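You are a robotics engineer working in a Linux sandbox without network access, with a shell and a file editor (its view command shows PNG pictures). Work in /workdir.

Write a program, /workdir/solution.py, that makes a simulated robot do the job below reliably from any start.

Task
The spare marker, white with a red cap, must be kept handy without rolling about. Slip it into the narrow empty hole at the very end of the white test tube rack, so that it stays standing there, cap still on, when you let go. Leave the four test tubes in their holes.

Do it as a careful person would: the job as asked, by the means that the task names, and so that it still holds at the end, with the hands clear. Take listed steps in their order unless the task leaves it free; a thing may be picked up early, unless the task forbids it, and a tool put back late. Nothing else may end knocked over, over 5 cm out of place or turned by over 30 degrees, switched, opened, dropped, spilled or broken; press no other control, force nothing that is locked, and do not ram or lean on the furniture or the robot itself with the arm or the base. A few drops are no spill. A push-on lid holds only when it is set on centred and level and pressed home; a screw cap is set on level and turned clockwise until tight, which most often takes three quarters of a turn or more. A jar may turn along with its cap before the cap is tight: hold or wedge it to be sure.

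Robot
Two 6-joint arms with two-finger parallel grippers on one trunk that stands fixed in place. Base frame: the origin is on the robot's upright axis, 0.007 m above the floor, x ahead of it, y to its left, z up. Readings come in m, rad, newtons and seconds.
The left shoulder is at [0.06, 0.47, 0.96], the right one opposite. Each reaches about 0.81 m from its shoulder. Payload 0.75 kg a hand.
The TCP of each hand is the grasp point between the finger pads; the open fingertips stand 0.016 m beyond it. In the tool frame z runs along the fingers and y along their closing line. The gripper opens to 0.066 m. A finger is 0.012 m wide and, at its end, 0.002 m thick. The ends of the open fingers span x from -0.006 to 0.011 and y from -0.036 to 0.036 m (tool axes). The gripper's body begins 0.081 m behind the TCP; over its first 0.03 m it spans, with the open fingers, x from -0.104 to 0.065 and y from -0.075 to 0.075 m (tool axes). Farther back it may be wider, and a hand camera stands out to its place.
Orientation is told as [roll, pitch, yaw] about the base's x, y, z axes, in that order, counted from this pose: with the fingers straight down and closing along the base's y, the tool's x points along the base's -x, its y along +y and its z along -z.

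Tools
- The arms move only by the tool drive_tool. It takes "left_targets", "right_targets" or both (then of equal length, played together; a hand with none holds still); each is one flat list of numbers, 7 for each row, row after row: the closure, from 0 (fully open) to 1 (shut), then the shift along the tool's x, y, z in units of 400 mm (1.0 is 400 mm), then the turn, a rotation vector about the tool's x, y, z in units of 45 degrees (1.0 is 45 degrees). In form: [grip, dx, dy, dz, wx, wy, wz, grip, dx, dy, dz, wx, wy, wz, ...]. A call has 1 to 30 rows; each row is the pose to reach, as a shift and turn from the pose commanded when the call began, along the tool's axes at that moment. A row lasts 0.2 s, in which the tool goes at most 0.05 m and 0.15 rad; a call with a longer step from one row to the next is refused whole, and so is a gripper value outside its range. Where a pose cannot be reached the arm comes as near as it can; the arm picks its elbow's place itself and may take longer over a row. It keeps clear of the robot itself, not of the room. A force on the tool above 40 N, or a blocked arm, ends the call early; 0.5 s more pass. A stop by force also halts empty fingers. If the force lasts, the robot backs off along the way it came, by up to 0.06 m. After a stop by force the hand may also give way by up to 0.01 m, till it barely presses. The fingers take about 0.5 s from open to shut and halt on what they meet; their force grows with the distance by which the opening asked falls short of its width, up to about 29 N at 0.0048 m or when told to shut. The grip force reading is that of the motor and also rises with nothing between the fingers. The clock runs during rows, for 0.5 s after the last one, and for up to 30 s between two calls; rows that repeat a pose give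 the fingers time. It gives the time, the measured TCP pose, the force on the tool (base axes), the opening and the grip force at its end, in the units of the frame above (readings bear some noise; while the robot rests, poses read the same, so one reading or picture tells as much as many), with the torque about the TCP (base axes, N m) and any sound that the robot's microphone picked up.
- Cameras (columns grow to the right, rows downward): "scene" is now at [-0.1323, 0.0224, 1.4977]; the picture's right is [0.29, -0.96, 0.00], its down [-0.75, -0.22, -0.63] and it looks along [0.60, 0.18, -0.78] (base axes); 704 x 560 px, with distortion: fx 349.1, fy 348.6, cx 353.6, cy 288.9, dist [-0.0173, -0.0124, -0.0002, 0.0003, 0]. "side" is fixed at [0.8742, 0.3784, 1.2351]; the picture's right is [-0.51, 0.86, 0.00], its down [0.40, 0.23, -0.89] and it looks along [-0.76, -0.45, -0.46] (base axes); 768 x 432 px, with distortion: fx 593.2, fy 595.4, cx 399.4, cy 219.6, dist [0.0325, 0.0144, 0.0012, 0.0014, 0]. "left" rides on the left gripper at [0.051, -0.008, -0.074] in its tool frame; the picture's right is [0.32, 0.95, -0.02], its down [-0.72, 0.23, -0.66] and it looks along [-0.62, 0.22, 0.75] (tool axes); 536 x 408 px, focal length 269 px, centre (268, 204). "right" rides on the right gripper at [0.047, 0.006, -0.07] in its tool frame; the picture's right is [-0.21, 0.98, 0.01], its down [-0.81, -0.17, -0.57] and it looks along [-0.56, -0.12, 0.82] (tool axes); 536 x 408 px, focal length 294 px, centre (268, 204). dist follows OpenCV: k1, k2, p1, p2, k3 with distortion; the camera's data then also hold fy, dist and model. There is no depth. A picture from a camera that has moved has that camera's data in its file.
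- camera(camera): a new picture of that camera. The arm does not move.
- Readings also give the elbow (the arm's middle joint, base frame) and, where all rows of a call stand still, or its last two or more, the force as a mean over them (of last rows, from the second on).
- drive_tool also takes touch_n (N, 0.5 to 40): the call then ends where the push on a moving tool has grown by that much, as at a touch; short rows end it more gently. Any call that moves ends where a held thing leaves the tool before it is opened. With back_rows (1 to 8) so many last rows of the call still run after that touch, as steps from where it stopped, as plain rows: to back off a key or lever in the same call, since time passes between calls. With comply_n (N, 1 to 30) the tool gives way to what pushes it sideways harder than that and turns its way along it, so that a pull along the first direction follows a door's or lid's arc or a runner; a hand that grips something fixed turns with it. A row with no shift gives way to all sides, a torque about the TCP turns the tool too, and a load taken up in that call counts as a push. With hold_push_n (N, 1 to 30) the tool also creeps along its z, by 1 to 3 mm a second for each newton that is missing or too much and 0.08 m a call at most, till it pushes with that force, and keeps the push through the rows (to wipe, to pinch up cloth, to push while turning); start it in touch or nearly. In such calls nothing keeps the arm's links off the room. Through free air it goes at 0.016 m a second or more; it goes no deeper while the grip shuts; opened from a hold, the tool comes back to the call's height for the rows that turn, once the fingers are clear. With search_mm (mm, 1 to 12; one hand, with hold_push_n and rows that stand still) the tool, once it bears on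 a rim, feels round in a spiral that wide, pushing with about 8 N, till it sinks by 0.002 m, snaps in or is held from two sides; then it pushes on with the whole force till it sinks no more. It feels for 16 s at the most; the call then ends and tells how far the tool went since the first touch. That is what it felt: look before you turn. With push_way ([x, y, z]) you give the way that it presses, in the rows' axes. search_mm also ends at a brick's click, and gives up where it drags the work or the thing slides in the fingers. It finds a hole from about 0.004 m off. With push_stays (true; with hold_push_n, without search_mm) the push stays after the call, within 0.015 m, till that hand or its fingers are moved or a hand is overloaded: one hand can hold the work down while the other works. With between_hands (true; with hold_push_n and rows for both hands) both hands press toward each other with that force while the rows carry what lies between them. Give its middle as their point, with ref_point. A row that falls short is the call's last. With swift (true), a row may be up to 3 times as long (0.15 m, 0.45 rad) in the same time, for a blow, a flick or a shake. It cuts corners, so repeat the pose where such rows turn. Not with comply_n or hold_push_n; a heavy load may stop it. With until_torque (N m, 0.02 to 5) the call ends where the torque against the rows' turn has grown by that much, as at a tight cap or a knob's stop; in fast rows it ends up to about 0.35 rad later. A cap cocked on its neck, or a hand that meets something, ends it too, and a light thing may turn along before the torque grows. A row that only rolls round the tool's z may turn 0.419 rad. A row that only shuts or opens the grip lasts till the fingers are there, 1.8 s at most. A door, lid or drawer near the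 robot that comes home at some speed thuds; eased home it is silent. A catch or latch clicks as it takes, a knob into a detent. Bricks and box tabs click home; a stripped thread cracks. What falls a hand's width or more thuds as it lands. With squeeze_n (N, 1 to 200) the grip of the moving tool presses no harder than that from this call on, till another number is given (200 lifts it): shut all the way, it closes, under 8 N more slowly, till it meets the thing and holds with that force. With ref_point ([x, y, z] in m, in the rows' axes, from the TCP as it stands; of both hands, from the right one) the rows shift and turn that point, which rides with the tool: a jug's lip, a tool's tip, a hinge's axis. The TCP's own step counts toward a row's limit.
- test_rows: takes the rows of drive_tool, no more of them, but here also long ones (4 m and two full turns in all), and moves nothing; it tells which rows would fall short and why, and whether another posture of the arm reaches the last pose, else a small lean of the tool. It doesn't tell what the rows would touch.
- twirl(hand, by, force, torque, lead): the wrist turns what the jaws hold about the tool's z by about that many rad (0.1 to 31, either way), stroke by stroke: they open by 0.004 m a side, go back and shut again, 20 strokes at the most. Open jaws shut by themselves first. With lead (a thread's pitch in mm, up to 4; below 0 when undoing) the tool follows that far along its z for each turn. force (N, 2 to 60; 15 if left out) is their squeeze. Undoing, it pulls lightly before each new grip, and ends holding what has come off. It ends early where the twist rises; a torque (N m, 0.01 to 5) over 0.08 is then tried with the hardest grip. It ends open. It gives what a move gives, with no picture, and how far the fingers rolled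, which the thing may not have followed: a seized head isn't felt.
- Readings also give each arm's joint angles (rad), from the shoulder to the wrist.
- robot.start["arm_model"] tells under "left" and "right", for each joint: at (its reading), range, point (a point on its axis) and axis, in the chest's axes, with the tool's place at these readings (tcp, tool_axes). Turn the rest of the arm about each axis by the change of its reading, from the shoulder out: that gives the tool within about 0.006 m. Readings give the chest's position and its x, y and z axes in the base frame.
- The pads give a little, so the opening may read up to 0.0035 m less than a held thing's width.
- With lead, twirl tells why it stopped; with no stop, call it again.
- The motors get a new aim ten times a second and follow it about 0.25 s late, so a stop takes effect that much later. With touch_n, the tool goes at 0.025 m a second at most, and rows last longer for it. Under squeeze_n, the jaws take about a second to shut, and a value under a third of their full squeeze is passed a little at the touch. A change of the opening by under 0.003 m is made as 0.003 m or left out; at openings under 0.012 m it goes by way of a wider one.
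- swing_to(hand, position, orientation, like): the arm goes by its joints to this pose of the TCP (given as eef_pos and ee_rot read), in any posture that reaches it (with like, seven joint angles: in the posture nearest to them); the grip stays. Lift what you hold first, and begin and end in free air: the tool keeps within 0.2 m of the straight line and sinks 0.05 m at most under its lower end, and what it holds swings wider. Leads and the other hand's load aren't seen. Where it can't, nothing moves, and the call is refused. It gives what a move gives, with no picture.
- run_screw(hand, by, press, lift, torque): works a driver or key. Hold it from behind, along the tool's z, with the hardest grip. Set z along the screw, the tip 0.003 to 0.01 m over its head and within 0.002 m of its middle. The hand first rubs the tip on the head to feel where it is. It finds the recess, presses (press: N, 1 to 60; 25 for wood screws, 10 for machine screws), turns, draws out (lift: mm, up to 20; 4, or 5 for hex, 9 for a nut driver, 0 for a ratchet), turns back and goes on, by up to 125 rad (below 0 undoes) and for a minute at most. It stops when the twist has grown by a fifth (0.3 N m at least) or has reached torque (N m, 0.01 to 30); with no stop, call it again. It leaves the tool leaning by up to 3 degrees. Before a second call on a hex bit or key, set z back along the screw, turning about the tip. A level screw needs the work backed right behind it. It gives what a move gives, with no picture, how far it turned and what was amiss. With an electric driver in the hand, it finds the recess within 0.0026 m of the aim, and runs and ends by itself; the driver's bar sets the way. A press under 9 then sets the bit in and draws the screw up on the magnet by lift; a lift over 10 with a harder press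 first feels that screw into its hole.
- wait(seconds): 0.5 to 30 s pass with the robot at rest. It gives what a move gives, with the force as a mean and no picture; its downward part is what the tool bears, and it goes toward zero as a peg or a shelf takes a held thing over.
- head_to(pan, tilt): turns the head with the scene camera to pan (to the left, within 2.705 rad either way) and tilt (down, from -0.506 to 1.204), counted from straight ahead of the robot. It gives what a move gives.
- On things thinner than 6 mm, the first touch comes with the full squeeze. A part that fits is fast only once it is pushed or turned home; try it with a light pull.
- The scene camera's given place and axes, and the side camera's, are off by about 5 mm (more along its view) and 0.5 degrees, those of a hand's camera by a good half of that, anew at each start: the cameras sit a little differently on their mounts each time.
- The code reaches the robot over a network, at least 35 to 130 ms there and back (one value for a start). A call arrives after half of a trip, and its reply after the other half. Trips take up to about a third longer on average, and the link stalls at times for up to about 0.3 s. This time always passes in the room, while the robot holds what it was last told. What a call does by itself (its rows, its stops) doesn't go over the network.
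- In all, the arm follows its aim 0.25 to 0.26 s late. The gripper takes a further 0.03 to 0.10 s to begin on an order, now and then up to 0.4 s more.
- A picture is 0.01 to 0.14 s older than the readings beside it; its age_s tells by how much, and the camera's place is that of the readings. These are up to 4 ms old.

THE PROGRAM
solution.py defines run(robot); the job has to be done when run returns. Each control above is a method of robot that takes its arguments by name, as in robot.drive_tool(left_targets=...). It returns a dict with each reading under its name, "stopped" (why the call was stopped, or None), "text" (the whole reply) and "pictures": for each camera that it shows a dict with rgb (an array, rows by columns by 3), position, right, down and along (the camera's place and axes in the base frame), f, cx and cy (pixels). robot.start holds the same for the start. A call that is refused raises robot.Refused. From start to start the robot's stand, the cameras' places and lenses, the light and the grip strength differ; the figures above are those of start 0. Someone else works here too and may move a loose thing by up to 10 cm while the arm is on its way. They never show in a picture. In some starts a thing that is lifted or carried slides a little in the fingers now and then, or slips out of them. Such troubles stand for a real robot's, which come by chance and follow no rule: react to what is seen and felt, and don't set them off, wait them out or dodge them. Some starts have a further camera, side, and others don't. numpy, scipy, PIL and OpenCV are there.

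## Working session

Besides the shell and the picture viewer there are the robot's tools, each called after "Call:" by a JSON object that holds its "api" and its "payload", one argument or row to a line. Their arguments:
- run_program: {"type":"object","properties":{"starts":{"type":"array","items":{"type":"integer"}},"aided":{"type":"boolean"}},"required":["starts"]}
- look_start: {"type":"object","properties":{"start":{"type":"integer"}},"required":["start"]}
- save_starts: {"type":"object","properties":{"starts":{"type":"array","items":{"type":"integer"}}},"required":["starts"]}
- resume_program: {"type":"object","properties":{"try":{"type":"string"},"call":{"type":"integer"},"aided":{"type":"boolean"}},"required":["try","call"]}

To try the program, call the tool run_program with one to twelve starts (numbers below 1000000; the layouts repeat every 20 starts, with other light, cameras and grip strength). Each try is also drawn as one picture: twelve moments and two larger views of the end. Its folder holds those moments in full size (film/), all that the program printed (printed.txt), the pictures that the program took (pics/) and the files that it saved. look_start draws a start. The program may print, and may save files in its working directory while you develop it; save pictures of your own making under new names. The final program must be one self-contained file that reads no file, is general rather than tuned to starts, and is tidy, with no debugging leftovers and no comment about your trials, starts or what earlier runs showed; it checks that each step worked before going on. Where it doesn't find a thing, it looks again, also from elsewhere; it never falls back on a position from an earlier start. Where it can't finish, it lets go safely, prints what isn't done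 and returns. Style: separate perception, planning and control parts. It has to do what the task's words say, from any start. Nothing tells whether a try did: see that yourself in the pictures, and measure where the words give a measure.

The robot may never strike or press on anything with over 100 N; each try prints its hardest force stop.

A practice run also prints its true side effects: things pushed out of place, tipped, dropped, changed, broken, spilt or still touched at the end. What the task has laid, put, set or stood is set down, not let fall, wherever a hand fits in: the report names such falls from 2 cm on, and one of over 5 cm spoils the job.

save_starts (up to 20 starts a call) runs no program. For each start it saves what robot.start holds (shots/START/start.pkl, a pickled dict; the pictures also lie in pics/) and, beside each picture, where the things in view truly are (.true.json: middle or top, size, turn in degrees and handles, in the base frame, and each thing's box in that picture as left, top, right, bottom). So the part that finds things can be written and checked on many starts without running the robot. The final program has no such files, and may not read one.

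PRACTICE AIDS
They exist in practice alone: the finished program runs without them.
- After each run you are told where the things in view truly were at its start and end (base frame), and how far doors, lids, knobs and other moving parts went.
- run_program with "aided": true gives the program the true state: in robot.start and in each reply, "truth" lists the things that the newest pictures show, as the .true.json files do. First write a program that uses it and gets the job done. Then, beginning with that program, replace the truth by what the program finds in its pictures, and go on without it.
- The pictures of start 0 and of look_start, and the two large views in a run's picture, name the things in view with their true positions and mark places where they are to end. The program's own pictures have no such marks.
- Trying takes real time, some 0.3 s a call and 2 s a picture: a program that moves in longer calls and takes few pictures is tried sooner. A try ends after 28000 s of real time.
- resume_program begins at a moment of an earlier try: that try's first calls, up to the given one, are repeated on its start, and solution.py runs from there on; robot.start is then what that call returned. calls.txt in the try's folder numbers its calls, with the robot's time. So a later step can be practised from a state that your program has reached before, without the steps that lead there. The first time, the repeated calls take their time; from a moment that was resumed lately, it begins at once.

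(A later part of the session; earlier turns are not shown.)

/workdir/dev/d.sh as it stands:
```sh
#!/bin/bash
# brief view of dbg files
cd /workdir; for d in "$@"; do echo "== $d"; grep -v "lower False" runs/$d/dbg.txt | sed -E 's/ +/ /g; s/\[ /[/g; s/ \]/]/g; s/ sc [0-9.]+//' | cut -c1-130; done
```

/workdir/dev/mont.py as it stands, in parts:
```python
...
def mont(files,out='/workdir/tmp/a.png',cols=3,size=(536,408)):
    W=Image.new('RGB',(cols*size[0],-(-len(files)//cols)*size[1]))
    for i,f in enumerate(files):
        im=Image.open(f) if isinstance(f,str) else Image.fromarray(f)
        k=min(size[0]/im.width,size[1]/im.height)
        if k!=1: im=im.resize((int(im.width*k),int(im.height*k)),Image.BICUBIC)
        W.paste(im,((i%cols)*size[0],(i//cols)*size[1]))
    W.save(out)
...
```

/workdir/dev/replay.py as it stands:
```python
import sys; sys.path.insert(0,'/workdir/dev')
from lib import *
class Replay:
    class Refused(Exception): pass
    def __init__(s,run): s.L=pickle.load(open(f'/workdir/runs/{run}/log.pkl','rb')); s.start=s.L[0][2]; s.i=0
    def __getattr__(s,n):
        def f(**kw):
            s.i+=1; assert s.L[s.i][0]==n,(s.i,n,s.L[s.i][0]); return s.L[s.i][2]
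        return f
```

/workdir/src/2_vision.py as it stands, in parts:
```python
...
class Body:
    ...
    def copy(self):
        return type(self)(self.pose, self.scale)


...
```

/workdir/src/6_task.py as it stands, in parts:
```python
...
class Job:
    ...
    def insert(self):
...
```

Call:
{"api": "run_program", "payload": {
  "starts": [208,213,204,212,201,214,202,209,200,207],
  "aided": true
}}

```text
start 208: the program ran to its end; ended at 317 s after 188 calls; force stops 0; side effects: none; picture: runs/012_start208/film.png
truly, at the start (base frame, m): marker middle [0.329, -0.097, 0.817], turned -97.0 degrees; sixth rack hole top [0.466, 0.019, 0.814], turned -92.0 degrees; test tube middle [0.469, 0.097, 0.889], turned -92.0 degrees; test tube middle [0.468, 0.071, 0.889], turned -92.0 degrees; test tube middle [0.47, 0.123, 0.889], turned -92.0 degrees; test tube middle [0.471, 0.149, 0.889], turned -92.0 degrees; test tube rack middle [0.468, 0.084, 0.847], turned -92.0 degrees; marker cap middle [0.277, -0.09, 0.817], turned -97.0 degrees; conical flask middle [0.587, -0.041, 0.882], turned -139.0 degrees; lab beaker middle [0.622, 0.107, 0.857], turned -114.0 degrees; stirring rod middle [0.517, -0.357, 0.813], turned -88.0 degrees; conical flask middle [0.624, -0.252, 0.882], turned -123.0 degrees; conical flask middle [0.648, -0.144, 0.882], turned -82.0 degrees; bottle cap middle [0.672, 0.332, 0.963], turned -43.0 degrees; dial middle [0.609, -0.472, 0.858], turned to 0.0 degrees (shut 0.0, open 355.0); marker middle [0.678, -0.368, 0.817], turned 63.0 degrees
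truly, at the end (base frame, m): marker middle [0.471, 0.018, 0.876], turned -170.0 degrees; sixth rack hole top [0.469, 0.019, 0.814], turned -91.0 degrees; test tube middle [0.471, 0.149, 0.889], turned -91.0 degrees; test tube middle [0.471, 0.123, 0.889], turned -91.0 degrees; test tube middle [0.47, 0.097, 0.889], turned -91.0 degrees; stirring rod middle [0.517, -0.357, 0.813], turned -88.0 degrees; test tube middle [0.47, 0.071, 0.889], turned -91.0 degrees; marker cap middle [0.471, 0.018, 0.929], turned -170.0 degrees; test tube rack middle [0.47, 0.084, 0.847], turned -91.0 degrees; bottle cap middle [0.672, 0.332, 0.963], turned -43.0 degrees; bottle cap middle [0.667, 0.438, 0.963], turned -105.0 degrees; conical flask middle [0.624, -0.252, 0.882], turned -123.0 degrees; dial middle [0.609, -0.472, 0.858], turned to 0.0 degrees (shut 0.0, open 355.0); kitchen timer middle [0.609, -0.472, 0.827], turned -112.0 degrees; sample bottle middle [0.672, 0.332, 0.889], turned -43.0 degrees; sample bottle middle [0.667, 0.438, 0.889], turned -105.0 degrees
truly, parts that move: dial turns from 0 (shut) to 355 (open) degrees: 0 at the start, 0 to 0 on the way, 0 at the end; distiller power switch turns from 0 (shut) to 50 (open) degrees: -0 at the start, -0 to -0 on the way, -0 at the end; right glassware cupboard door turns from 0 (shut) to 108 (open) degrees: 0 at the start, 0 to 0 on the way, 0 at the end; left glassware cupboard door turns from 0 (shut) to 108 (open) degrees: 0 at the start, 0 to 0 on the way, 0 at the end
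mode drop_wait
Starting again: the marker has left the fingers
Starting again: lost sight of the marker or the rack
The marker stands in the end hole of the rack.

start 213: the program ran to its end; ended at 168 s after 100 calls; force stops 0; side effects: none; picture: runs/012_start213/film.png
truly, at the start (base frame, m): marker middle [0.334, 0.005, 0.813], turned -85.0 degrees; sixth rack hole top [0.438, 0.141, 0.809], turned -93.0 degrees; test tube middle [0.445, 0.271, 0.884], turned -93.0 degrees; test tube middle [0.443, 0.245, 0.884], turned -93.0 degrees; marker cap middle [0.282, 0.0, 0.813], turned -85.0 degrees; test tube middle [0.442, 0.219, 0.884], turned -93.0 degrees; test tube middle [0.441, 0.193, 0.884], turned -93.0 degrees; test tube rack middle [0.441, 0.206, 0.843], turned -93.0 degrees; stirring rod middle [0.527, -0.226, 0.809], turned -65.0 degrees; conical flask middle [0.617, -0.114, 0.878], turned -114.0 degrees; lab beaker middle [0.557, 0.307, 0.853], turned -43.0 degrees; bottle cap middle [0.593, 0.499, 0.959], turned -139.0 degrees; conical flask middle [0.667, -0.016, 0.878], turned -94.0 degrees; sample bottle middle [0.593, 0.499, 0.884], turned -139.0 degrees; bottle cap middle [0.55, 0.599, 0.959], turned -92.0 degrees; lab beaker middle [0.659, 0.389, 0.853], turned 35.0 degrees
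truly, at the end (base frame, m): marker middle [0.439, 0.137, 0.872], turned -73.0 degrees; sixth rack hole top [0.438, 0.14, 0.809], turned -93.0 degrees; test tube middle [0.445, 0.27, 0.884], turned -93.0 degrees; test tube middle [0.444, 0.244, 0.884], turned -93.0 degrees; test tube middle [0.442, 0.218, 0.884], turned -93.0 degrees; test tube middle [0.441, 0.192, 0.884], turned -92.0 degrees; marker cap middle [0.439, 0.137, 0.924], turned -73.0 degrees; test tube rack middle [0.442, 0.205, 0.843], turned -93.0 degrees; lab beaker middle [0.557, 0.307, 0.853], turned -43.0 degrees; bottle cap middle [0.593, 0.499, 0.959], turned -139.0 degrees; stirring rod middle [0.527, -0.226, 0.809], turned -65.0 degrees; sample bottle middle [0.593, 0.499, 0.884], turned -139.0 degrees; sample bottle middle [0.55, 0.599, 0.884], turned -92.0 degrees; lab beaker middle [0.659, 0.389, 0.853], turned 35.0 degrees; distiller power switch middle [0.691, -0.436, 0.899], turned to -0.0 degrees (shut 0.0, open 50.0); conical flask middle [0.617, -0.114, 0.878], turned -114.0 degrees
truly, parts that move: right glassware cupboard door turns from 0 (shut) to 108 (open) degrees: 0 at the start, 0 to 0 on the way, 0 at the end; left glassware cupboard door turns from 0 (shut) to 108 (open) degrees: 0 at the start, 0 to 0 on the way, 0 at the end; distiller power switch turns from 0 (shut) to 50 (open) degrees: -0 at the start, -0 to -0 on the way, -0 at the end
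mode drop_stage
Starting again: injected
The marker stands in the end hole of the rack.

start 204: the program ran to its end; ended at 567 s after 314 calls; force stops 0; side effects: none; picture: runs/012_start204/film.png
truly, at the start (base frame, m): marker middle [0.374, 0.0, 0.817], turned -87.0 degrees; sixth rack hole top [0.485, 0.152, 0.814], turned -101.0 degrees; marker cap middle [0.322, -0.002, 0.817], turned -87.0 degrees; test tube middle [0.495, 0.203, 0.889], turned -101.0 degrees; test tube middle [0.5, 0.228, 0.889], turned -101.0 degrees; test tube middle [0.505, 0.254, 0.889], turned -101.0 degrees; test tube middle [0.51, 0.279, 0.889], turned -101.0 degrees; test tube rack middle [0.498, 0.215, 0.847], turned -101.0 degrees; stirring rod middle [0.628, -0.236, 0.813], turned -78.0 degrees; conical flask middle [0.71, -0.096, 0.882], turned -139.0 degrees; lab beaker middle [0.623, 0.297, 0.857], turned -84.0 degrees; conical flask middle [0.725, 0.035, 0.882], turned -104.0 degrees; conical flask middle [0.684, 0.147, 0.882], turned -129.0 degrees
truly, at the end (base frame, m): marker middle [0.369, -0.017, 0.817], turned -92.0 degrees; sixth rack hole top [0.485, 0.152, 0.814], turned -101.0 degrees; test tube middle [0.51, 0.279, 0.889], turned -101.0 degrees; test tube middle [0.505, 0.254, 0.889], turned -101.0 degrees; test tube middle [0.5, 0.228, 0.889], turned -101.0 degrees; test tube middle [0.495, 0.203, 0.889], turned -101.0 degrees; test tube rack middle [0.498, 0.215, 0.847], turned -101.0 degrees; lab beaker middle [0.623, 0.297, 0.857], turned -84.0 degrees; bottle cap middle [0.662, 0.479, 0.963], turned -91.0 degrees; marker cap middle [0.316, -0.015, 0.817], turned -92.0 degrees; bottle cap middle [0.616, 0.584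, 0.963], turned -95.0 degrees; stirring rod middle [0.628, -0.236, 0.813], turned -78.0 degrees; sample bottle middle [0.662, 0.479, 0.889], turned -91.0 degrees
truly, parts that move: right glassware cupboard door turns from 0 (shut) to 108 (open) degrees: 0 at the start, 0 to 0 on the way, 0 at the end; left glassware cupboard door turns from 0 (shut) to 108 (open) degrees: 0 at the start, 0 to 0 on the way, 0 at the end; dial turns from 0 (shut) to 355 (open) degrees: 0 at the start, 0 to 0 on the way, 0 at the end
mode drop_hover
Starting again: stopped in row 5 (left hand): the held thing left the tool; the commanded pose is now the measured one
Starting again: the two views of the marker disagree
Starting again: stopped in row 4 (left hand): the held thing left the tool; the commanded pose is now the measured one
Starting again: the two views of the marker disagree
Starting again: stopped in row 11 (left hand): the held thing left the tool; the commanded pose is now the measured one
Starting again: stopped in row 4 (left hand): the held thing left the tool; the commanded pose is now the measured one
Starting again: the two views of the marker disagree
Starting again: the two views of the marker disagree
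Not done: the marker is not seen standing in the end hole; the two views of the marker disagree

start 212: the program ran to its end; ended at 231 s after 146 calls; force stops 0; side effects: none; picture: runs/012_start212/film.png
truly, at the start (base frame, m): marker middle [0.304, -0.044, 0.799], turned -89.0 degrees; sixth rack hole top [0.43, 0.084, 0.796], turned -90.0 degrees; test tube middle [0.429, 0.162, 0.871], turned -90.0 degrees; test tube middle [0.429, 0.136, 0.871], turned -90.0 degrees; test tube middle [0.429, 0.188, 0.871], turned -90.0 degrees; test tube middle [0.429, 0.214, 0.871], turned -90.0 degrees; test tube rack middle [0.429, 0.149, 0.829], turned -90.0 degrees; conical flask middle [0.542, 0.054, 0.864], turned -119.0 degrees; marker cap middle [0.251, -0.045, 0.799], turned -89.0 degrees; lab beaker middle [0.554, 0.306, 0.839], turned 17.0 degrees; lab beaker middle [0.618, 0.202, 0.839], turned -48.0 degrees; stirring rod middle [0.48, -0.295, 0.795], turned -94.0 degrees; conical flask middle [0.655, -0.01, 0.864], turned -46.0 degrees; bottle cap middle [0.609, 0.432, 0.945], turned -128.0 degrees; conical flask middle [0.64, -0.157, 0.864], turned -62.0 degrees; sample bottle middle [0.609, 0.432, 0.871], turned -128.0 degrees
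truly, at the end (base frame, m): marker middle [0.432, 0.084, 0.858], turned 23.0 degrees; sixth rack hole top [0.43, 0.084, 0.796], turned -90.0 degrees; test tube middle [0.429, 0.214, 0.871], turned -90.0 degrees; test tube middle [0.429, 0.188, 0.871], turned -90.0 degrees; test tube middle [0.429, 0.162, 0.871], turned -90.0 degrees; test tube middle [0.429, 0.136, 0.871], turned -90.0 degrees; marker cap middle [0.432, 0.084, 0.91], turned 23.0 degrees; test tube rack middle [0.429, 0.149, 0.829], turned -90.0 degrees; stirring rod middle [0.48, -0.295, 0.795], turned -94.0 degrees; lab beaker middle [0.554, 0.306, 0.839], turned 17.0 degrees; bottle cap middle [0.609, 0.432, 0.945], turned -128.0 degrees; bottle cap middle [0.565, 0.531, 0.945], turned -97.0 degrees; sample bottle middle [0.609, 0.432, 0.871], turned -128.0 degrees; sample bottle middle [0.565, 0.531, 0.871], turned -97.0 degrees; dial middle [0.633, -0.377, 0.839], turned to 0.0 degrees (shut 0.0, open 355.0); lab beaker middle [0.618, 0.202, 0.839], turned -48.0 degrees
truly, parts that move: dial turns from 0 (shut) to 355 (open) degrees: 0 at the start, 0 to 0 on the way, 0 at the end; right glassware cupboard door turns from 0 (shut) to 108 (open) degrees: 0 at the start, 0 to 0 on the way, 0 at the end; distiller power switch turns from 0 (shut) to 50 (open) degrees: -0 at the start, -0 to -0 on the way, -0 at the end; left glassware cupboard door turns from 0 (shut) to 108 (open) degrees: 0 at the start, 0 to 0 on the way, 0 at the end
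mode drop_hover
Starting again: injected
The marker stands in the end hole of the rack.

start 201: the program ran to its end; ended at 308 s after 193 calls; force stops 0; side effects: none; picture: runs/012_start201/film.png
truly, at the start (base frame, m): marker middle [0.364, -0.003, 0.8], turned -89.0 degrees; sixth rack hole top [0.48, 0.139, 0.797], turned -89.0 degrees; test tube middle [0.476, 0.269, 0.872], turned -89.0 degrees; test tube middle [0.477, 0.243, 0.872], turned -89.0 degrees; test tube middle [0.478, 0.217, 0.872], turned -89.0 degrees; test tube middle [0.478, 0.191, 0.872], turned -89.0 degrees; test tube rack middle [0.478, 0.204, 0.83], turned -89.0 degrees; marker cap middle [0.312, -0.004, 0.8], turned -89.0 degrees; lab beaker middle [0.663, 0.224, 0.84], turned -76.0 degrees; bottle cap middle [0.664, 0.48, 0.946], turned -66.0 degrees; sample bottle middle [0.664, 0.48, 0.872], turned -66.0 degrees; stirring rod middle [0.541, -0.276, 0.796], turned -120.0 degrees; conical flask middle [0.689, 0.111, 0.865], turned -55.0 degrees; bottle cap middle [0.622, 0.574, 0.946], turned -97.0 degrees; lab beaker middle [0.725, 0.393, 0.84], turned -64.0 degrees; conical flask middle [0.663, -0.134, 0.865], turned -104.0 degrees
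truly, at the end (base frame, m): marker middle [0.484, 0.139, 0.859], turned 95.0 degrees; sixth rack hole top [0.482, 0.139, 0.797], turned -88.0 degrees; test tube middle [0.477, 0.269, 0.872], turned -88.0 degrees; test tube middle [0.478, 0.243, 0.872], turned -88.0 degrees; test tube middle [0.479, 0.217, 0.872], turned -88.0 degrees; test tube middle [0.48, 0.191, 0.872], turned -88.0 degrees; marker cap middle [0.484, 0.139, 0.912], turned 95.0 degrees; test tube rack middle [0.479, 0.204, 0.83], turned -88.0 degrees; stirring rod middle [0.541, -0.276, 0.796], turned -120.0 degrees; bottle cap middle [0.664, 0.48, 0.946], turned -66.0 degrees; bottle cap middle [0.622, 0.574, 0.946], turned -97.0 degrees; sample bottle middle [0.664, 0.48, 0.872], turned -66.0 degrees; lab beaker middle [0.663, 0.224, 0.84], turned -76.0 degrees
truly, parts that move: right glassware cupboard door turns from 0 (shut) to 108 (open) degrees: 0 at the start, 0 to 0 on the way, 0 at the end; left glassware cupboard door turns from 0 (shut) to 108 (open) degrees: 0 at the start, 0 to 0 on the way, 0 at the end; dial turns from 0 (shut) to 355 (open) degrees: 0 at the start, 0 to 0 on the way, 0 at the end
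mode ('pivot', 17)
Starting again: the two views of the marker disagree
Starting again: the two views of the marker disagree
The marker stands in the end hole of the rack.

start 214: the program ran to its end; ended at 119 s after 75 calls; force stops 0; side effects: none; picture: runs/012_start214/film.png
truly, at the start (base frame, m): marker middle [0.361, -0.062, 0.802], turned -90.0 degrees; sixth rack hole top [0.503, 0.071, 0.799], turned -75.0 degrees; test tube middle [0.476, 0.172, 0.874], turned -75.0 degrees; test tube middle [0.483, 0.147, 0.874], turned -75.0 degrees; test tube middle [0.47, 0.197, 0.874], turned -75.0 degrees; test tube middle [0.49, 0.122, 0.874], turned -75.0 degrees; test tube rack middle [0.486, 0.134, 0.832], turned -75.0 degrees; marker cap middle [0.309, -0.062, 0.802], turned -90.0 degrees; stirring rod middle [0.52, -0.302, 0.798], turned -79.0 degrees; conical flask middle [0.635, -0.196, 0.867], turned -114.0 degrees; lab beaker middle [0.68, 0.179, 0.842], turned -126.0 degrees; conical flask middle [0.682, 0.05, 0.867], turned -114.0 degrees
truly, at the end (base frame, m): marker middle [0.5, 0.073, 0.861], turned 96.0 degrees; sixth rack hole top [0.502, 0.071, 0.799], turned -76.0 degrees; test tube middle [0.469, 0.197, 0.874], turned -76.0 degrees; test tube middle [0.476, 0.172, 0.874], turned -76.0 degrees; test tube middle [0.482, 0.147, 0.874], turned -76.0 degrees; test tube middle [0.489, 0.121, 0.874], turned -76.0 degrees; stirring rod middle [0.52, -0.302, 0.798], turned -79.0 degrees; marker cap middle [0.5, 0.073, 0.913], turned 96.0 degrees; test tube rack middle [0.486, 0.134, 0.832], turned -76.0 degrees; bottle cap middle [0.634, 0.508, 0.948], turned -98.0 degrees; bottle cap middle [0.678, 0.403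, 0.948], turned -32.0 degrees; conical flask middle [0.635, -0.196, 0.867], turned -114.0 degrees; sample bottle middle [0.634, 0.508, 0.874], turned -98.0 degrees; sample bottle middle [0.678, 0.403, 0.874], turned -32.0 degrees
truly, parts that move: right glassware cupboard door turns from 0 (shut) to 108 (open) degrees: 0 at the start, 0 to 0 on the way, 0 at the end; left glassware cupboard door turns from 0 (shut) to 108 (open) degrees: 0 at the start, 0 to 0 on the way, 0 at the end
mode ('pivot', -16)
The marker stands in the end hole of the rack.

start 202: the program ran to its end; ended at 173 s after 109 calls; force stops 0; side effects: none; picture: runs/012_start202/film.png
truly, at the start (base frame, m): marker middle [0.345, -0.052, 0.806], turned -83.0 degrees; sixth rack hole top [0.428, 0.098, 0.803], turned -91.0 degrees; test tube middle [0.43, 0.175, 0.878], turned -91.0 degrees; test tube middle [0.429, 0.149, 0.878], turned -91.0 degrees; test tube middle [0.431, 0.201, 0.878], turned -91.0 degrees; test tube middle [0.431, 0.227, 0.878], turned -91.0 degrees; marker cap middle [0.293, -0.058, 0.806], turned -83.0 degrees; test tube rack middle [0.43, 0.162, 0.836], turned -91.0 degrees; lab beaker middle [0.556, 0.261, 0.846], turned -138.0 degrees; conical flask middle [0.585, 0.141, 0.871], turned -20.0 degrees; stirring rod middle [0.587, -0.199, 0.802], turned -67.0 degrees; conical flask middle [0.643, -0.04, 0.871], turned -86.0 degrees; bottle cap middle [0.598, 0.452, 0.952], turned -67.0 degrees; conical flask middle [0.694, -0.139, 0.871], turned -52.0 degrees; sample bottle middle [0.598, 0.452, 0.878], turned -67.0 degrees
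truly, at the end (base frame, m): marker middle [0.431, 0.097, 0.865], turned 99.0 degrees; sixth rack hole top [0.429, 0.098, 0.803], turned -91.0 degrees; test tube middle [0.431, 0.227, 0.878], turned -91.0 degrees; test tube middle [0.431, 0.201, 0.878], turned -91.0 degrees; test tube middle [0.43, 0.176, 0.878], turned -91.0 degrees; test tube middle [0.43, 0.15, 0.878], turned -91.0 degrees; marker cap middle [0.431, 0.097, 0.918], turned 99.0 degrees; test tube rack middle [0.43, 0.163, 0.836], turned -91.0 degrees; bottle cap middle [0.598, 0.452, 0.952], turned -67.0 degrees; lab beaker middle [0.556, 0.261, 0.846], turned -138.0 degrees; sample bottle middle [0.598, 0.452, 0.878], turned -67.0 degrees; sample bottle middle [0.546, 0.547, 0.878], turned -91.0 degrees; conical flask middle [0.585, 0.141, 0.871], turned -20.0 degrees; stirring rod middle [0.587, -0.199, 0.802], turned -67.0 degrees; lab beaker middle [0.675, 0.363, 0.846], turned -40.0 degrees
truly, parts that move: right glassware cupboard door turns from 0 (shut) to 108 (open) degrees: 0 at the start, 0 to 0 on the way, 0 at the end; dial turns from 0 (shut) to 355 (open) degrees: 0 at the start, 0 to 0 on the way, 0 at the end
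mode ('lay', 0.4, -0.12, 120)
Starting again: injected
The marker stands in the end hole of the rack.

start 209: the program ran to its end; ended at 188 s after 108 calls; force stops 0; side effects: none; picture: runs/012_start209/film.png
truly, at the start (base frame, m): marker middle [0.335, -0.023, 0.807], turned -86.0 degrees; sixth rack hole top [0.422, 0.123, 0.803], turned -100.0 degrees; test tube middle [0.436, 0.2, 0.878], turned -100.0 degrees; test tube middle [0.441, 0.226, 0.878], turned -100.0 degrees; test tube middle [0.432, 0.175, 0.878], turned -100.0 degrees; test tube middle [0.446, 0.251, 0.878], turned -100.0 degrees; test tube rack middle [0.434, 0.187, 0.837], turned -100.0 degrees; marker cap middle [0.283, -0.027, 0.807], turned -86.0 degrees; lab beaker middle [0.559, 0.271, 0.847], turned -57.0 degrees; conical flask middle [0.582, 0.077, 0.872], turned -122.0 degrees; bottle cap middle [0.592, 0.472, 0.953], turned -126.0 degrees; lab beaker middle [0.656, 0.364, 0.847], turned 20.0 degrees; sample bottle middle [0.592, 0.472, 0.878], turned -126.0 degrees; stirring rod middle [0.53, -0.207, 0.803], turned -109.0 degrees; bottle cap middle [0.561, 0.567, 0.953], turned -93.0 degrees; sample bottle middle [0.561, 0.567, 0.878], turned -93.0 degrees
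truly, at the end (base frame, m): marker middle [0.422, 0.124, 0.866], turned 12.0 degrees; sixth rack hole top [0.422, 0.123, 0.803], turned -100.0 degrees; test tube middle [0.446, 0.251, 0.878], turned -100.0 degrees; test tube middle [0.441, 0.226, 0.878], turned -100.0 degrees; test tube middle [0.436, 0.2, 0.878], turned -100.0 degrees; test tube middle [0.432, 0.175, 0.878], turned -100.0 degrees; marker cap middle [0.422, 0.124, 0.918], turned 12.0 degrees; test tube rack middle [0.434, 0.187, 0.837], turned -100.0 degrees; bottle cap middle [0.592, 0.472, 0.953], turned -126.0 degrees; lab beaker middle [0.559, 0.271, 0.847], turned -57.0 degrees; stirring rod middle [0.53, -0.207, 0.803], turned -109.0 degrees; sample bottle middle [0.592, 0.472, 0.878], turned -126.0 degrees; sample bottle middle [0.561, 0.567, 0.878], turned -93.0 degrees; lab beaker middle [0.656, 0.364, 0.847], turned 20.0 degrees; conical flask middle [0.582, 0.077, 0.872], turned -122.0 degrees
truly, parts that move: right glassware cupboard door turns from 0 (shut) to 108 (open) degrees: 0 at the start, 0 to 0 on the way, 0 at the end
mode ('lay', 0.33, 0.12, -60)
Starting again: stopped in row 1 (right hand): the held thing left the tool; the commanded pose is now the measured one
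Starting again: stopped in row 7 (right hand): the held thing left the tool; the commanded pose is now the measured one
The marker stands in the end hole of the rack.

start 200: the program ran to its end; ended at 449 s after 356 calls; force stops 0; side effects: none; picture: runs/012_start200/film.png
truly, at the start (base frame, m): marker middle [0.376, -0.014, 0.8], turned -91.0 degrees; sixth rack hole top [0.491, 0.123, 0.797], turned -87.0 degrees; test tube middle [0.485, 0.227, 0.872], turned -87.0 degrees; test tube middle [0.484, 0.253, 0.872], turned -87.0 degrees; test tube middle [0.487, 0.201, 0.872], turned -87.0 degrees; test tube middle [0.488, 0.175, 0.872], turned -87.0 degrees; test tube rack middle [0.488, 0.188, 0.83], turned -87.0 degrees; marker cap middle [0.324, -0.013, 0.8], turned -91.0 degrees; stirring rod middle [0.567, -0.275, 0.796], turned -87.0 degrees; conical flask middle [0.658, -0.128, 0.865], turned -121.0 degrees; conical flask middle [0.63, 0.108, 0.865], turned -116.0 degrees; lab beaker middle [0.646, 0.322, 0.84], turned -24.0 degrees; lab beaker middle [0.716, 0.244, 0.84], turned -103.0 degrees; bottle cap middle [0.688, 0.456, 0.946], turned -79.0 degrees; dial middle [0.696, -0.356, 0.84], turned to 0.0 degrees (shut 0.0, open 355.0); sample bottle middle [0.688, 0.456, 0.872], turned -79.0 degrees
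truly, at the end (base frame, m): marker middle [0.485, 0.108, 0.859], turned 94.0 degrees; sixth rack hole top [0.485, 0.107, 0.797], turned -89.0 degrees; test tube middle [0.484, 0.237, 0.872], turned -89.0 degrees; test tube middle [0.484, 0.211, 0.872], turned -89.0 degrees; test tube middle [0.484, 0.185, 0.872], turned -89.0 degrees; test tube middle [0.485, 0.159, 0.872], turned -89.0 degrees; marker cap middle [0.485, 0.108, 0.911], turned 94.0 degrees; test tube rack middle [0.485, 0.172, 0.83], turned -89.0 degrees; stirring rod middle [0.567, -0.275, 0.796], turned -87.0 degrees; lab beaker middle [0.646, 0.322, 0.84], turned -24.0 degrees; bottle cap middle [0.688, 0.456, 0.946], turned -79.0 degrees
truly, parts that move: dial turns from 0 (shut) to 355 (open) degrees: 0 at the start, 0 to 0 on the way, 0 at the end; right glassware cupboard door turns from 0 (shut) to 108 (open) degrees: 0 at the start, 0 to 0 on the way, 0 at the end; left glassware cupboard door turns from 0 (shut) to 108 (open) degrees: 0 at the start, 0 to 0 on the way, 0 at the end
mode ('lay', 0.47, -0.03, 0)
Starting again: injected
Starting again: the marker does not go into the hole
Starting again: the marker is not seated
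The marker stands in the end hole of the rack.

start 207: the program ran to its end; ended at 212 s after 139 calls; force stops 0; side effects: none; picture: runs/012_start207/film.png
truly, at the start (base frame, m): marker middle [0.307, -0.018, 0.803], turned -92.0 degrees; sixth rack hole top [0.446, 0.122, 0.8], turned -89.0 degrees; test tube middle [0.444, 0.174, 0.875], turned -89.0 degrees; test tube middle [0.444, 0.2, 0.875], turned -89.0 degrees; test tube middle [0.443, 0.226, 0.875], turned -89.0 degrees; test tube middle [0.442, 0.252, 0.875], turned -89.0 degrees; marker cap middle [0.255, -0.016, 0.803], turned -92.0 degrees; test tube rack middle [0.444, 0.187, 0.833], turned -89.0 degrees; conical flask middle [0.54, -0.136, 0.868], turned -84.0 degrees; stirring rod middle [0.465, -0.276, 0.799], turned -79.0 degrees; conical flask middle [0.556, 0.116, 0.868], turned -97.0 degrees; conical flask middle [0.671, -0.066, 0.868], turned -89.0 degrees; lab beaker middle [0.631, 0.217, 0.843], turned -58.0 degrees; marker middle [0.676, -0.26, 0.803], turned 68.0 degrees; dial middle [0.616, -0.37, 0.843], turned to 0.0 degrees (shut 0.0, open 355.0); kitchen timer middle [0.616, -0.37, 0.813], turned -107.0 degrees
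truly, at the end (base frame, m): marker middle [0.446, 0.118, 0.862], turned 24.0 degrees; sixth rack hole top [0.446, 0.121, 0.8], turned -88.0 degrees; test tube middle [0.442, 0.251, 0.875], turned -88.0 degrees; test tube middle [0.443, 0.225, 0.875], turned -88.0 degrees; test tube middle [0.444, 0.199, 0.875], turned -88.0 degrees; test tube middle [0.445, 0.173, 0.875], turned -88.0 degrees; marker cap middle [0.446, 0.118, 0.914], turned 24.0 degrees; test tube rack middle [0.444, 0.186, 0.833], turned -88.0 degrees; stirring rod middle [0.465, -0.276, 0.799], turned -79.0 degrees; bottle cap middle [0.629, 0.446, 0.949], turned -41.0 degrees; bottle cap middle [0.601, 0.541, 0.949], turned -100.0 degrees; conical flask middle [0.54, -0.136, 0.868], turned -84.0 degrees; distiller power switch middle [0.601, -0.503, 0.889], turned to -0.0 degrees (shut 0.0, open 50.0); dial middle [0.616, -0.37, 0.843], turned to 0.0 degrees (shut 0.0, open 355.0); sample bottle middle [0.629, 0.446, 0.875], turned -41.0 degrees; conical flask middle [0.556, 0.116, 0.868], turned -97.0 degrees
truly, parts that move: dial turns from 0 (shut) to 355 (open) degrees: 0 at the start, 0 to 0 on the way, 0 at the end; right glassware cupboard door turns from 0 (shut) to 108 (open) degrees: 0 at the start, 0 to 0 on the way, 0 at the end; left glassware cupboard door turns from 0 (shut) to 108 (open) degrees: 0 at the start, 0 to 0 on the way, 0 at the end; distiller power switch turns from 0 (shut) to 50 (open) degrees: -0 at the start, -0 to -0 on the way, -0 at the end
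mode ('lay', 0.33, 0.11, 0)
Starting again: stopped in row 4 (left hand): the held thing left the tool; the commanded pose is now the measured one
Starting again: injected
The marker stands in the end hole of the rack.
```

```bash
cd /workdir && dev/d.sh 012_start204 012_start201 | grep -v "inspect" | head -110
```

```text
== 012_start204
[14] holder left 25 cl 0.83
[19] lower True [2.3 0.7 17.7] [-3.8 16. 10.1]
[20] inhand cap [3.7 -11.5 8.] ang 22 d 53.1 f 32.6 t 36.2
[22] STOPPED stopped in row 5 (left hand): the held thing left the tool; the commanded pose is now the measured one
[22] inhand cap [37.2 -1.8 22.6] ang 21 d 52.1 f 16.1 t 39.8
[22] SETBACK stopped in row 5 (left hand): the held thing left the tool; the commanded pose is now the measured one
[24] inhand cap [-72.9 -322.7 284.1] ang 1 d 52.1 f 16.2 t 46.6
[37] holder left 25 cl 0.84
[43] lower True [-0. -0.5 17.4] [-1.2 -0.1 7.4]
[44] inhand cap [2.1 -11.2 8.4] ang 21 d 52.2 f 33.2 t 80.5
[47] inhand cap [-14.4 11.1 1.3] ang 25 d 52.4 f 33.1 t 89.6
[48] inhand cap [2.6 21.3 3.5] ang 27 d 52.1 f 32.9 t 93.5
[52] acquire [-6.1 -4.3 30.6] [2.5 -2.3] cl 0.67 0.70 ERR [-26.2 33.4 -14.] [-0.1 0.6]
[54] track [-2. 3.3 22.8] [0.7 -0.6] cl 0.66 0.68 ERR [-25.9 34.5 -14.7] [-0.5 0.3]
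[56] SETBACK the two views of the marker disagree
[58] inhand cap [0.4 -12.1 7.4] ang 21 d 52.1 f 33.1 t 123.6
[73] lower True [0.7 -0.2 35.7] [0. -4.2 10.8]
[89] holder left 25 cl 0.84
[96] lower True [1.1 0.5 17.8] [-6.6 13.6 10.3]
[98] STOPPED stopped in row 4 (left hand): the held thing left the tool; the commanded pose is now the measured one
[98] inhand cap [9.9 -12.3 27.4] ang 21 d 52.0 f 21.5 t 178.8
[98] SETBACK stopped in row 4 (left hand): the held thing left the tool; the commanded pose is now the measured one
[99] inhand cap [-16.2 -336.6 283.3] ang 0 d 52.0 f 22.0 t 183.6
[112] holder left 25 cl 0.83
[117] lower True [-0.1 1.1 16.9] [-8.8 18.6 11.4]
[118] inhand cap [1. -11.4 9.1] ang 21 d 52.0 f 32.9 t 215.2
[121] inhand cap [-13.9 13.4 1.7] ang 25 d 52.4 f 33.3 t 224.9
[122] inhand cap [2.1 21.4 3.5] ang 27 d 53.0 f 33.0 t 228.5
[126] acquire [-6. -3.3 31.6] [2.3 -2.5] cl 0.65 0.69 ERR [-25.1 32.2 -13.] [-0.3 0.4]
[128] track [-2. 3.6 25.1] [0.6 -0.3] cl 0.66 0.69 ERR [-25.8 33.2 -14.4] [-0.6 0.6]
[130] SETBACK the two views of the marker disagree
[132] inhand cap [-0.2 -12. 7.3] ang 22 d 52.1 f 33.2 t 257.8
[149] lower True [0.6 0.3 35.6] [-4.8 12.6 9.7]
[165] holder left 25 cl 0.84
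[171] lower True [-0.2 0. 17.5] [-5.9 11.5 9.1]
[172] inhand cap [2.6 -11.5 8.6] ang 21 d 52.0 f 32.6 t 311.9
[175] STOPPED stopped in row 11 (left hand): the held thing left the tool; the commanded pose is now the measured one
[175] inhand cap [88. -84.8 102.2] ang 42 d 52.1 f 20.9 t 318.2
[175] SETBACK stopped in row 11 (left hand): the held thing left the tool; the commanded pose is now the measured one
[176] inhand cap [-84.9 -285.5 282.3] ang 0 d 52.1 f 21.3 t 322.0
[189] holder left 25 cl 0.84
[195] lower True [0. 0.3 17.4] [-9.5 13.6 8.1]
[196] inhand cap [2.6 -10.7 8.5] ang 21 d 52.2 f 33.1 t 354.6
[197] STOPPED stopped in row 4 (left hand): the held thing left the tool; the commanded pose is now the measured one
[197] inhand cap [11.1 -9.9 28.2] ang 21 d 52.1 f 18.3 t 356.8
[197] SETBACK stopped in row 4 (left hand): the held thing left the tool; the commanded pose is now the measured one
[198] inhand cap [-82.4 -282.9 281.8] ang 0 d 52.1 f 17.6 t 361.4
[211] holder left 25 cl 0.83
[217] lower True [0.3 0.4 17.] [-3.4 7.1 11.7]
[218] inhand cap [1.9 -11.2 8.6] ang 22 d 52.2 f 33.0 t 393.5
[221] inhand cap [-16.2 9.1 2.8] ang 25 d 52.6 f 33.3 t 402.6
[222] inhand cap [1.9 21.3 3.7] ang 28 d 52.1 f 32.4 t 406.9
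[226] acquire [-6.2 0.5 35.2] [2.3 -2.7] cl 0.66 0.69 ERR [-26. 33.8 -13.4] [-0.3 0.2]
[228] track [-0.6 0.5 22.7] [0.8 -0.5] cl 0.67 0.69 ERR [-24.8 33.8 -14.9] [-0.5 0.5]
[230] SETBACK the two views of the marker disagree
[232] inhand cap [0.1 -11.4 7.4] ang 22 d 52.1 f 32.7 t 435.9
[250] lower True [-0.2 -0.9 35.5] [1.8 -13.5 12.2]
[266] holder left 25 cl 0.84
[273] lower True [-0.9 -1.4 17.1] [-4.2 6.2 11.4]
[277] inhand cap [-14.3 13.2 1.2] ang 26 d 52.5 f 32.8 t 501.2
[278] inhand cap [1.8 22. 3.8] ang 28 d 52.1 f 33.1 t 504.8
[282] acquire [-9.7 2.4 36.] [2.2 -2.5] cl 0.67 0.70 ERR [-28.3 34.2 -14.6] [-0.5 0.5]
[284] track [-0.3 2.4 22.6] [1. -0.9] cl 0.66 0.69 ERR [-26.9 33.9 -16.9] [-0.2 0.]
[286] SETBACK the two views of the marker disagree
[288] inhand cap [0.6 -11.5 7.2] ang 22 d 53.1 f 33.2 t 534.3
[305] lower True [0.8 -0.9 35.9] [2.3 -6.3 8.6]
== 012_start201
[14] holder left 25 cl 0.79
[18] lower True [-0.4 -0.1 21.6] [-2.6 0.4 13.1]
[18] INJECT shut
[24] lower True [-0.3 -0.4 6.5] [-5.8 17.2 9.]
[25] inhand cap [-8.5 -1.4 12.6] ang 40 d 52.0 f 33.5 t 39.2
[26] inhand cap [-5.8 3. 13.] ang 33 d 52.8 f 32.4 t 40.8
[27] inhand cap [-4. 3. 12.1] ang 34 d 52.2 f 33.0 t 42.5
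[28] inhand cap [9.8 10.9 12.] ang 40 d 53.0 f 33.0 t 49.1
[29] inhand cap [16.4 4.5 13.5] ang 40 d 51.7 f 33.1 t 52.3
[33] acquire [17.3 2.9 55.7] [-0.1 -13.1] cl 0.70 0.95 ERR [-3.1 3.6 1.6] [-1.6 1.1]
[34] inhand cap [12.1 1.3 13.4] ang 40 d 52.1 f 33.1 t 66.9
[35] track [-3.4 -1.9 22.4] [0.6 0.3] cl 0.70 0.93 ERR [-3.6 2.5 0.9] [-1.6 1.5]
[37] SETBACK the two views of the marker disagree
[39] inhand cap [-6.2 3.3 12.7] ang 33 d 52.5 f 33.2 t 82.4
[44] inhand cap [-6.5 2.2 12.7] ang 34 d 52.6 f 32.5 t 86.7
[50] inhand cap [-6.7 2.2 12.7] ang 29 d 52.2 f 32.8 t 91.2
[53] inhand cap [-6.6 2.3 12.3] ang 25 d 53.0 f 32.7 t 93.5
[56] lower True [0.7 -1.1 36.9] [-0.5 2.8 8.7]
[72] holder left 25 cl 0.80
[77] lower True [0.9 0.1 20.7] [-2.4 3.6 10.8]
[78] inhand cap [-3.6 3.2 11.] ang 23 d 52.0 f 33.2 t 134.8
[81] inhand cap [13.6 9.8 10.3] ang 29 d 52.6 f 32.8 t 144.4
[82] inhand cap [18.1 4.3 11.4] ang 29 d 52.2 f 32.4 t 147.1
[86] acquire [17.5 -22.3 56.7] [0.3 -3.3] cl 0.69 0.93 ERR [-0.9 0. 2.1] [-0.6 1.1]
[88] track [-1.3 2.3 24.4] [0.8 -0.1] cl 0.67 0.89 ERR [-1.5 0.3 1.9] [-1.3 1.1]
[90] SETBACK the two views of the marker disagree
[92] inhand cap [-4.4 3. 10.7] ang 23 d 52.0 f 33.2 t 176.6
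[108] lower True [0.1 -0.4 37.2] [-5.1 16.9 7.7]
[124] holder right 17 cl 0.80
[132] lower True [-0.1 0.8 13.9] [0.4 9.8 14.7]
[133] inhand cap [1.9 -15.7 16.1] ang 22 d 52.0 f 33.3 t 229.2
[135] inhand cap [2.9 -12.5 14.9] ang 22 d 52.0 f 32.5 t 232.4
[136] inhand cap [11.8 21.7 -0.7] ang 21 d 52.2 f 32.6 t 238.2
[140] acquire [56.1 -1.8 48.8] [5.2 4.1] cl 0.68 0.95 ERR [0.6 1.5 0.9] [0.6 1.]
[141] inhand cap [4.6 19.8 1.3] ang 19 d 53.0 f 33.3 t 254.2
[142] track [2.3 -4.7 16.] [-1.1 1.] cl 0.64 0.93 ERR [1.3 1.4 1.5] [1. -0.2]
[144] triangulate [2. -5.2 16.4] [-2. 0.5] cl 0.67 0.93 ERR [0.1 -0.6 1.8] [0.2 0.4]
[149] track [-1. 0.8 6.3] [0.1 0.2] cl 0.68 0.93 ERR [-0.1 -1. 1.8] [0.1 0.2]
[152] inhand cap [5.5 21.8 1.2] ang 19 d 52.0 f 32.8 t 265.6
[154] lower True [1.5 -0.2 9.4] [-2.7 -3.5 4.3]
[155] track [-0.3 1.9 0.9] [0.6 -0.1] cl 0.67 0.93 ERR [-0.7 -1.2 1.4] [0.7 1.]
[155] JAM (-0.0,)
```

```bash
cd /workdir && cat > tmp/q.py <<'E'
import sys; sys.path.insert(0,'/workdir/dev')
from replay import *
ims=[]
for r,I in(('012_start204',(52,54,56)),('012_start201',(86,88,90))):
    L=Replay(r).L
    for i in I:
        c=L[i][1]['camera']; ims.append(np.array(L[i][2]['pictures'][c]['rgb'],np.uint8)[::-1,::-1].copy())
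mont(ims,cols=3)
E
python3 tmp/q.py
```

```text
(no output)
```

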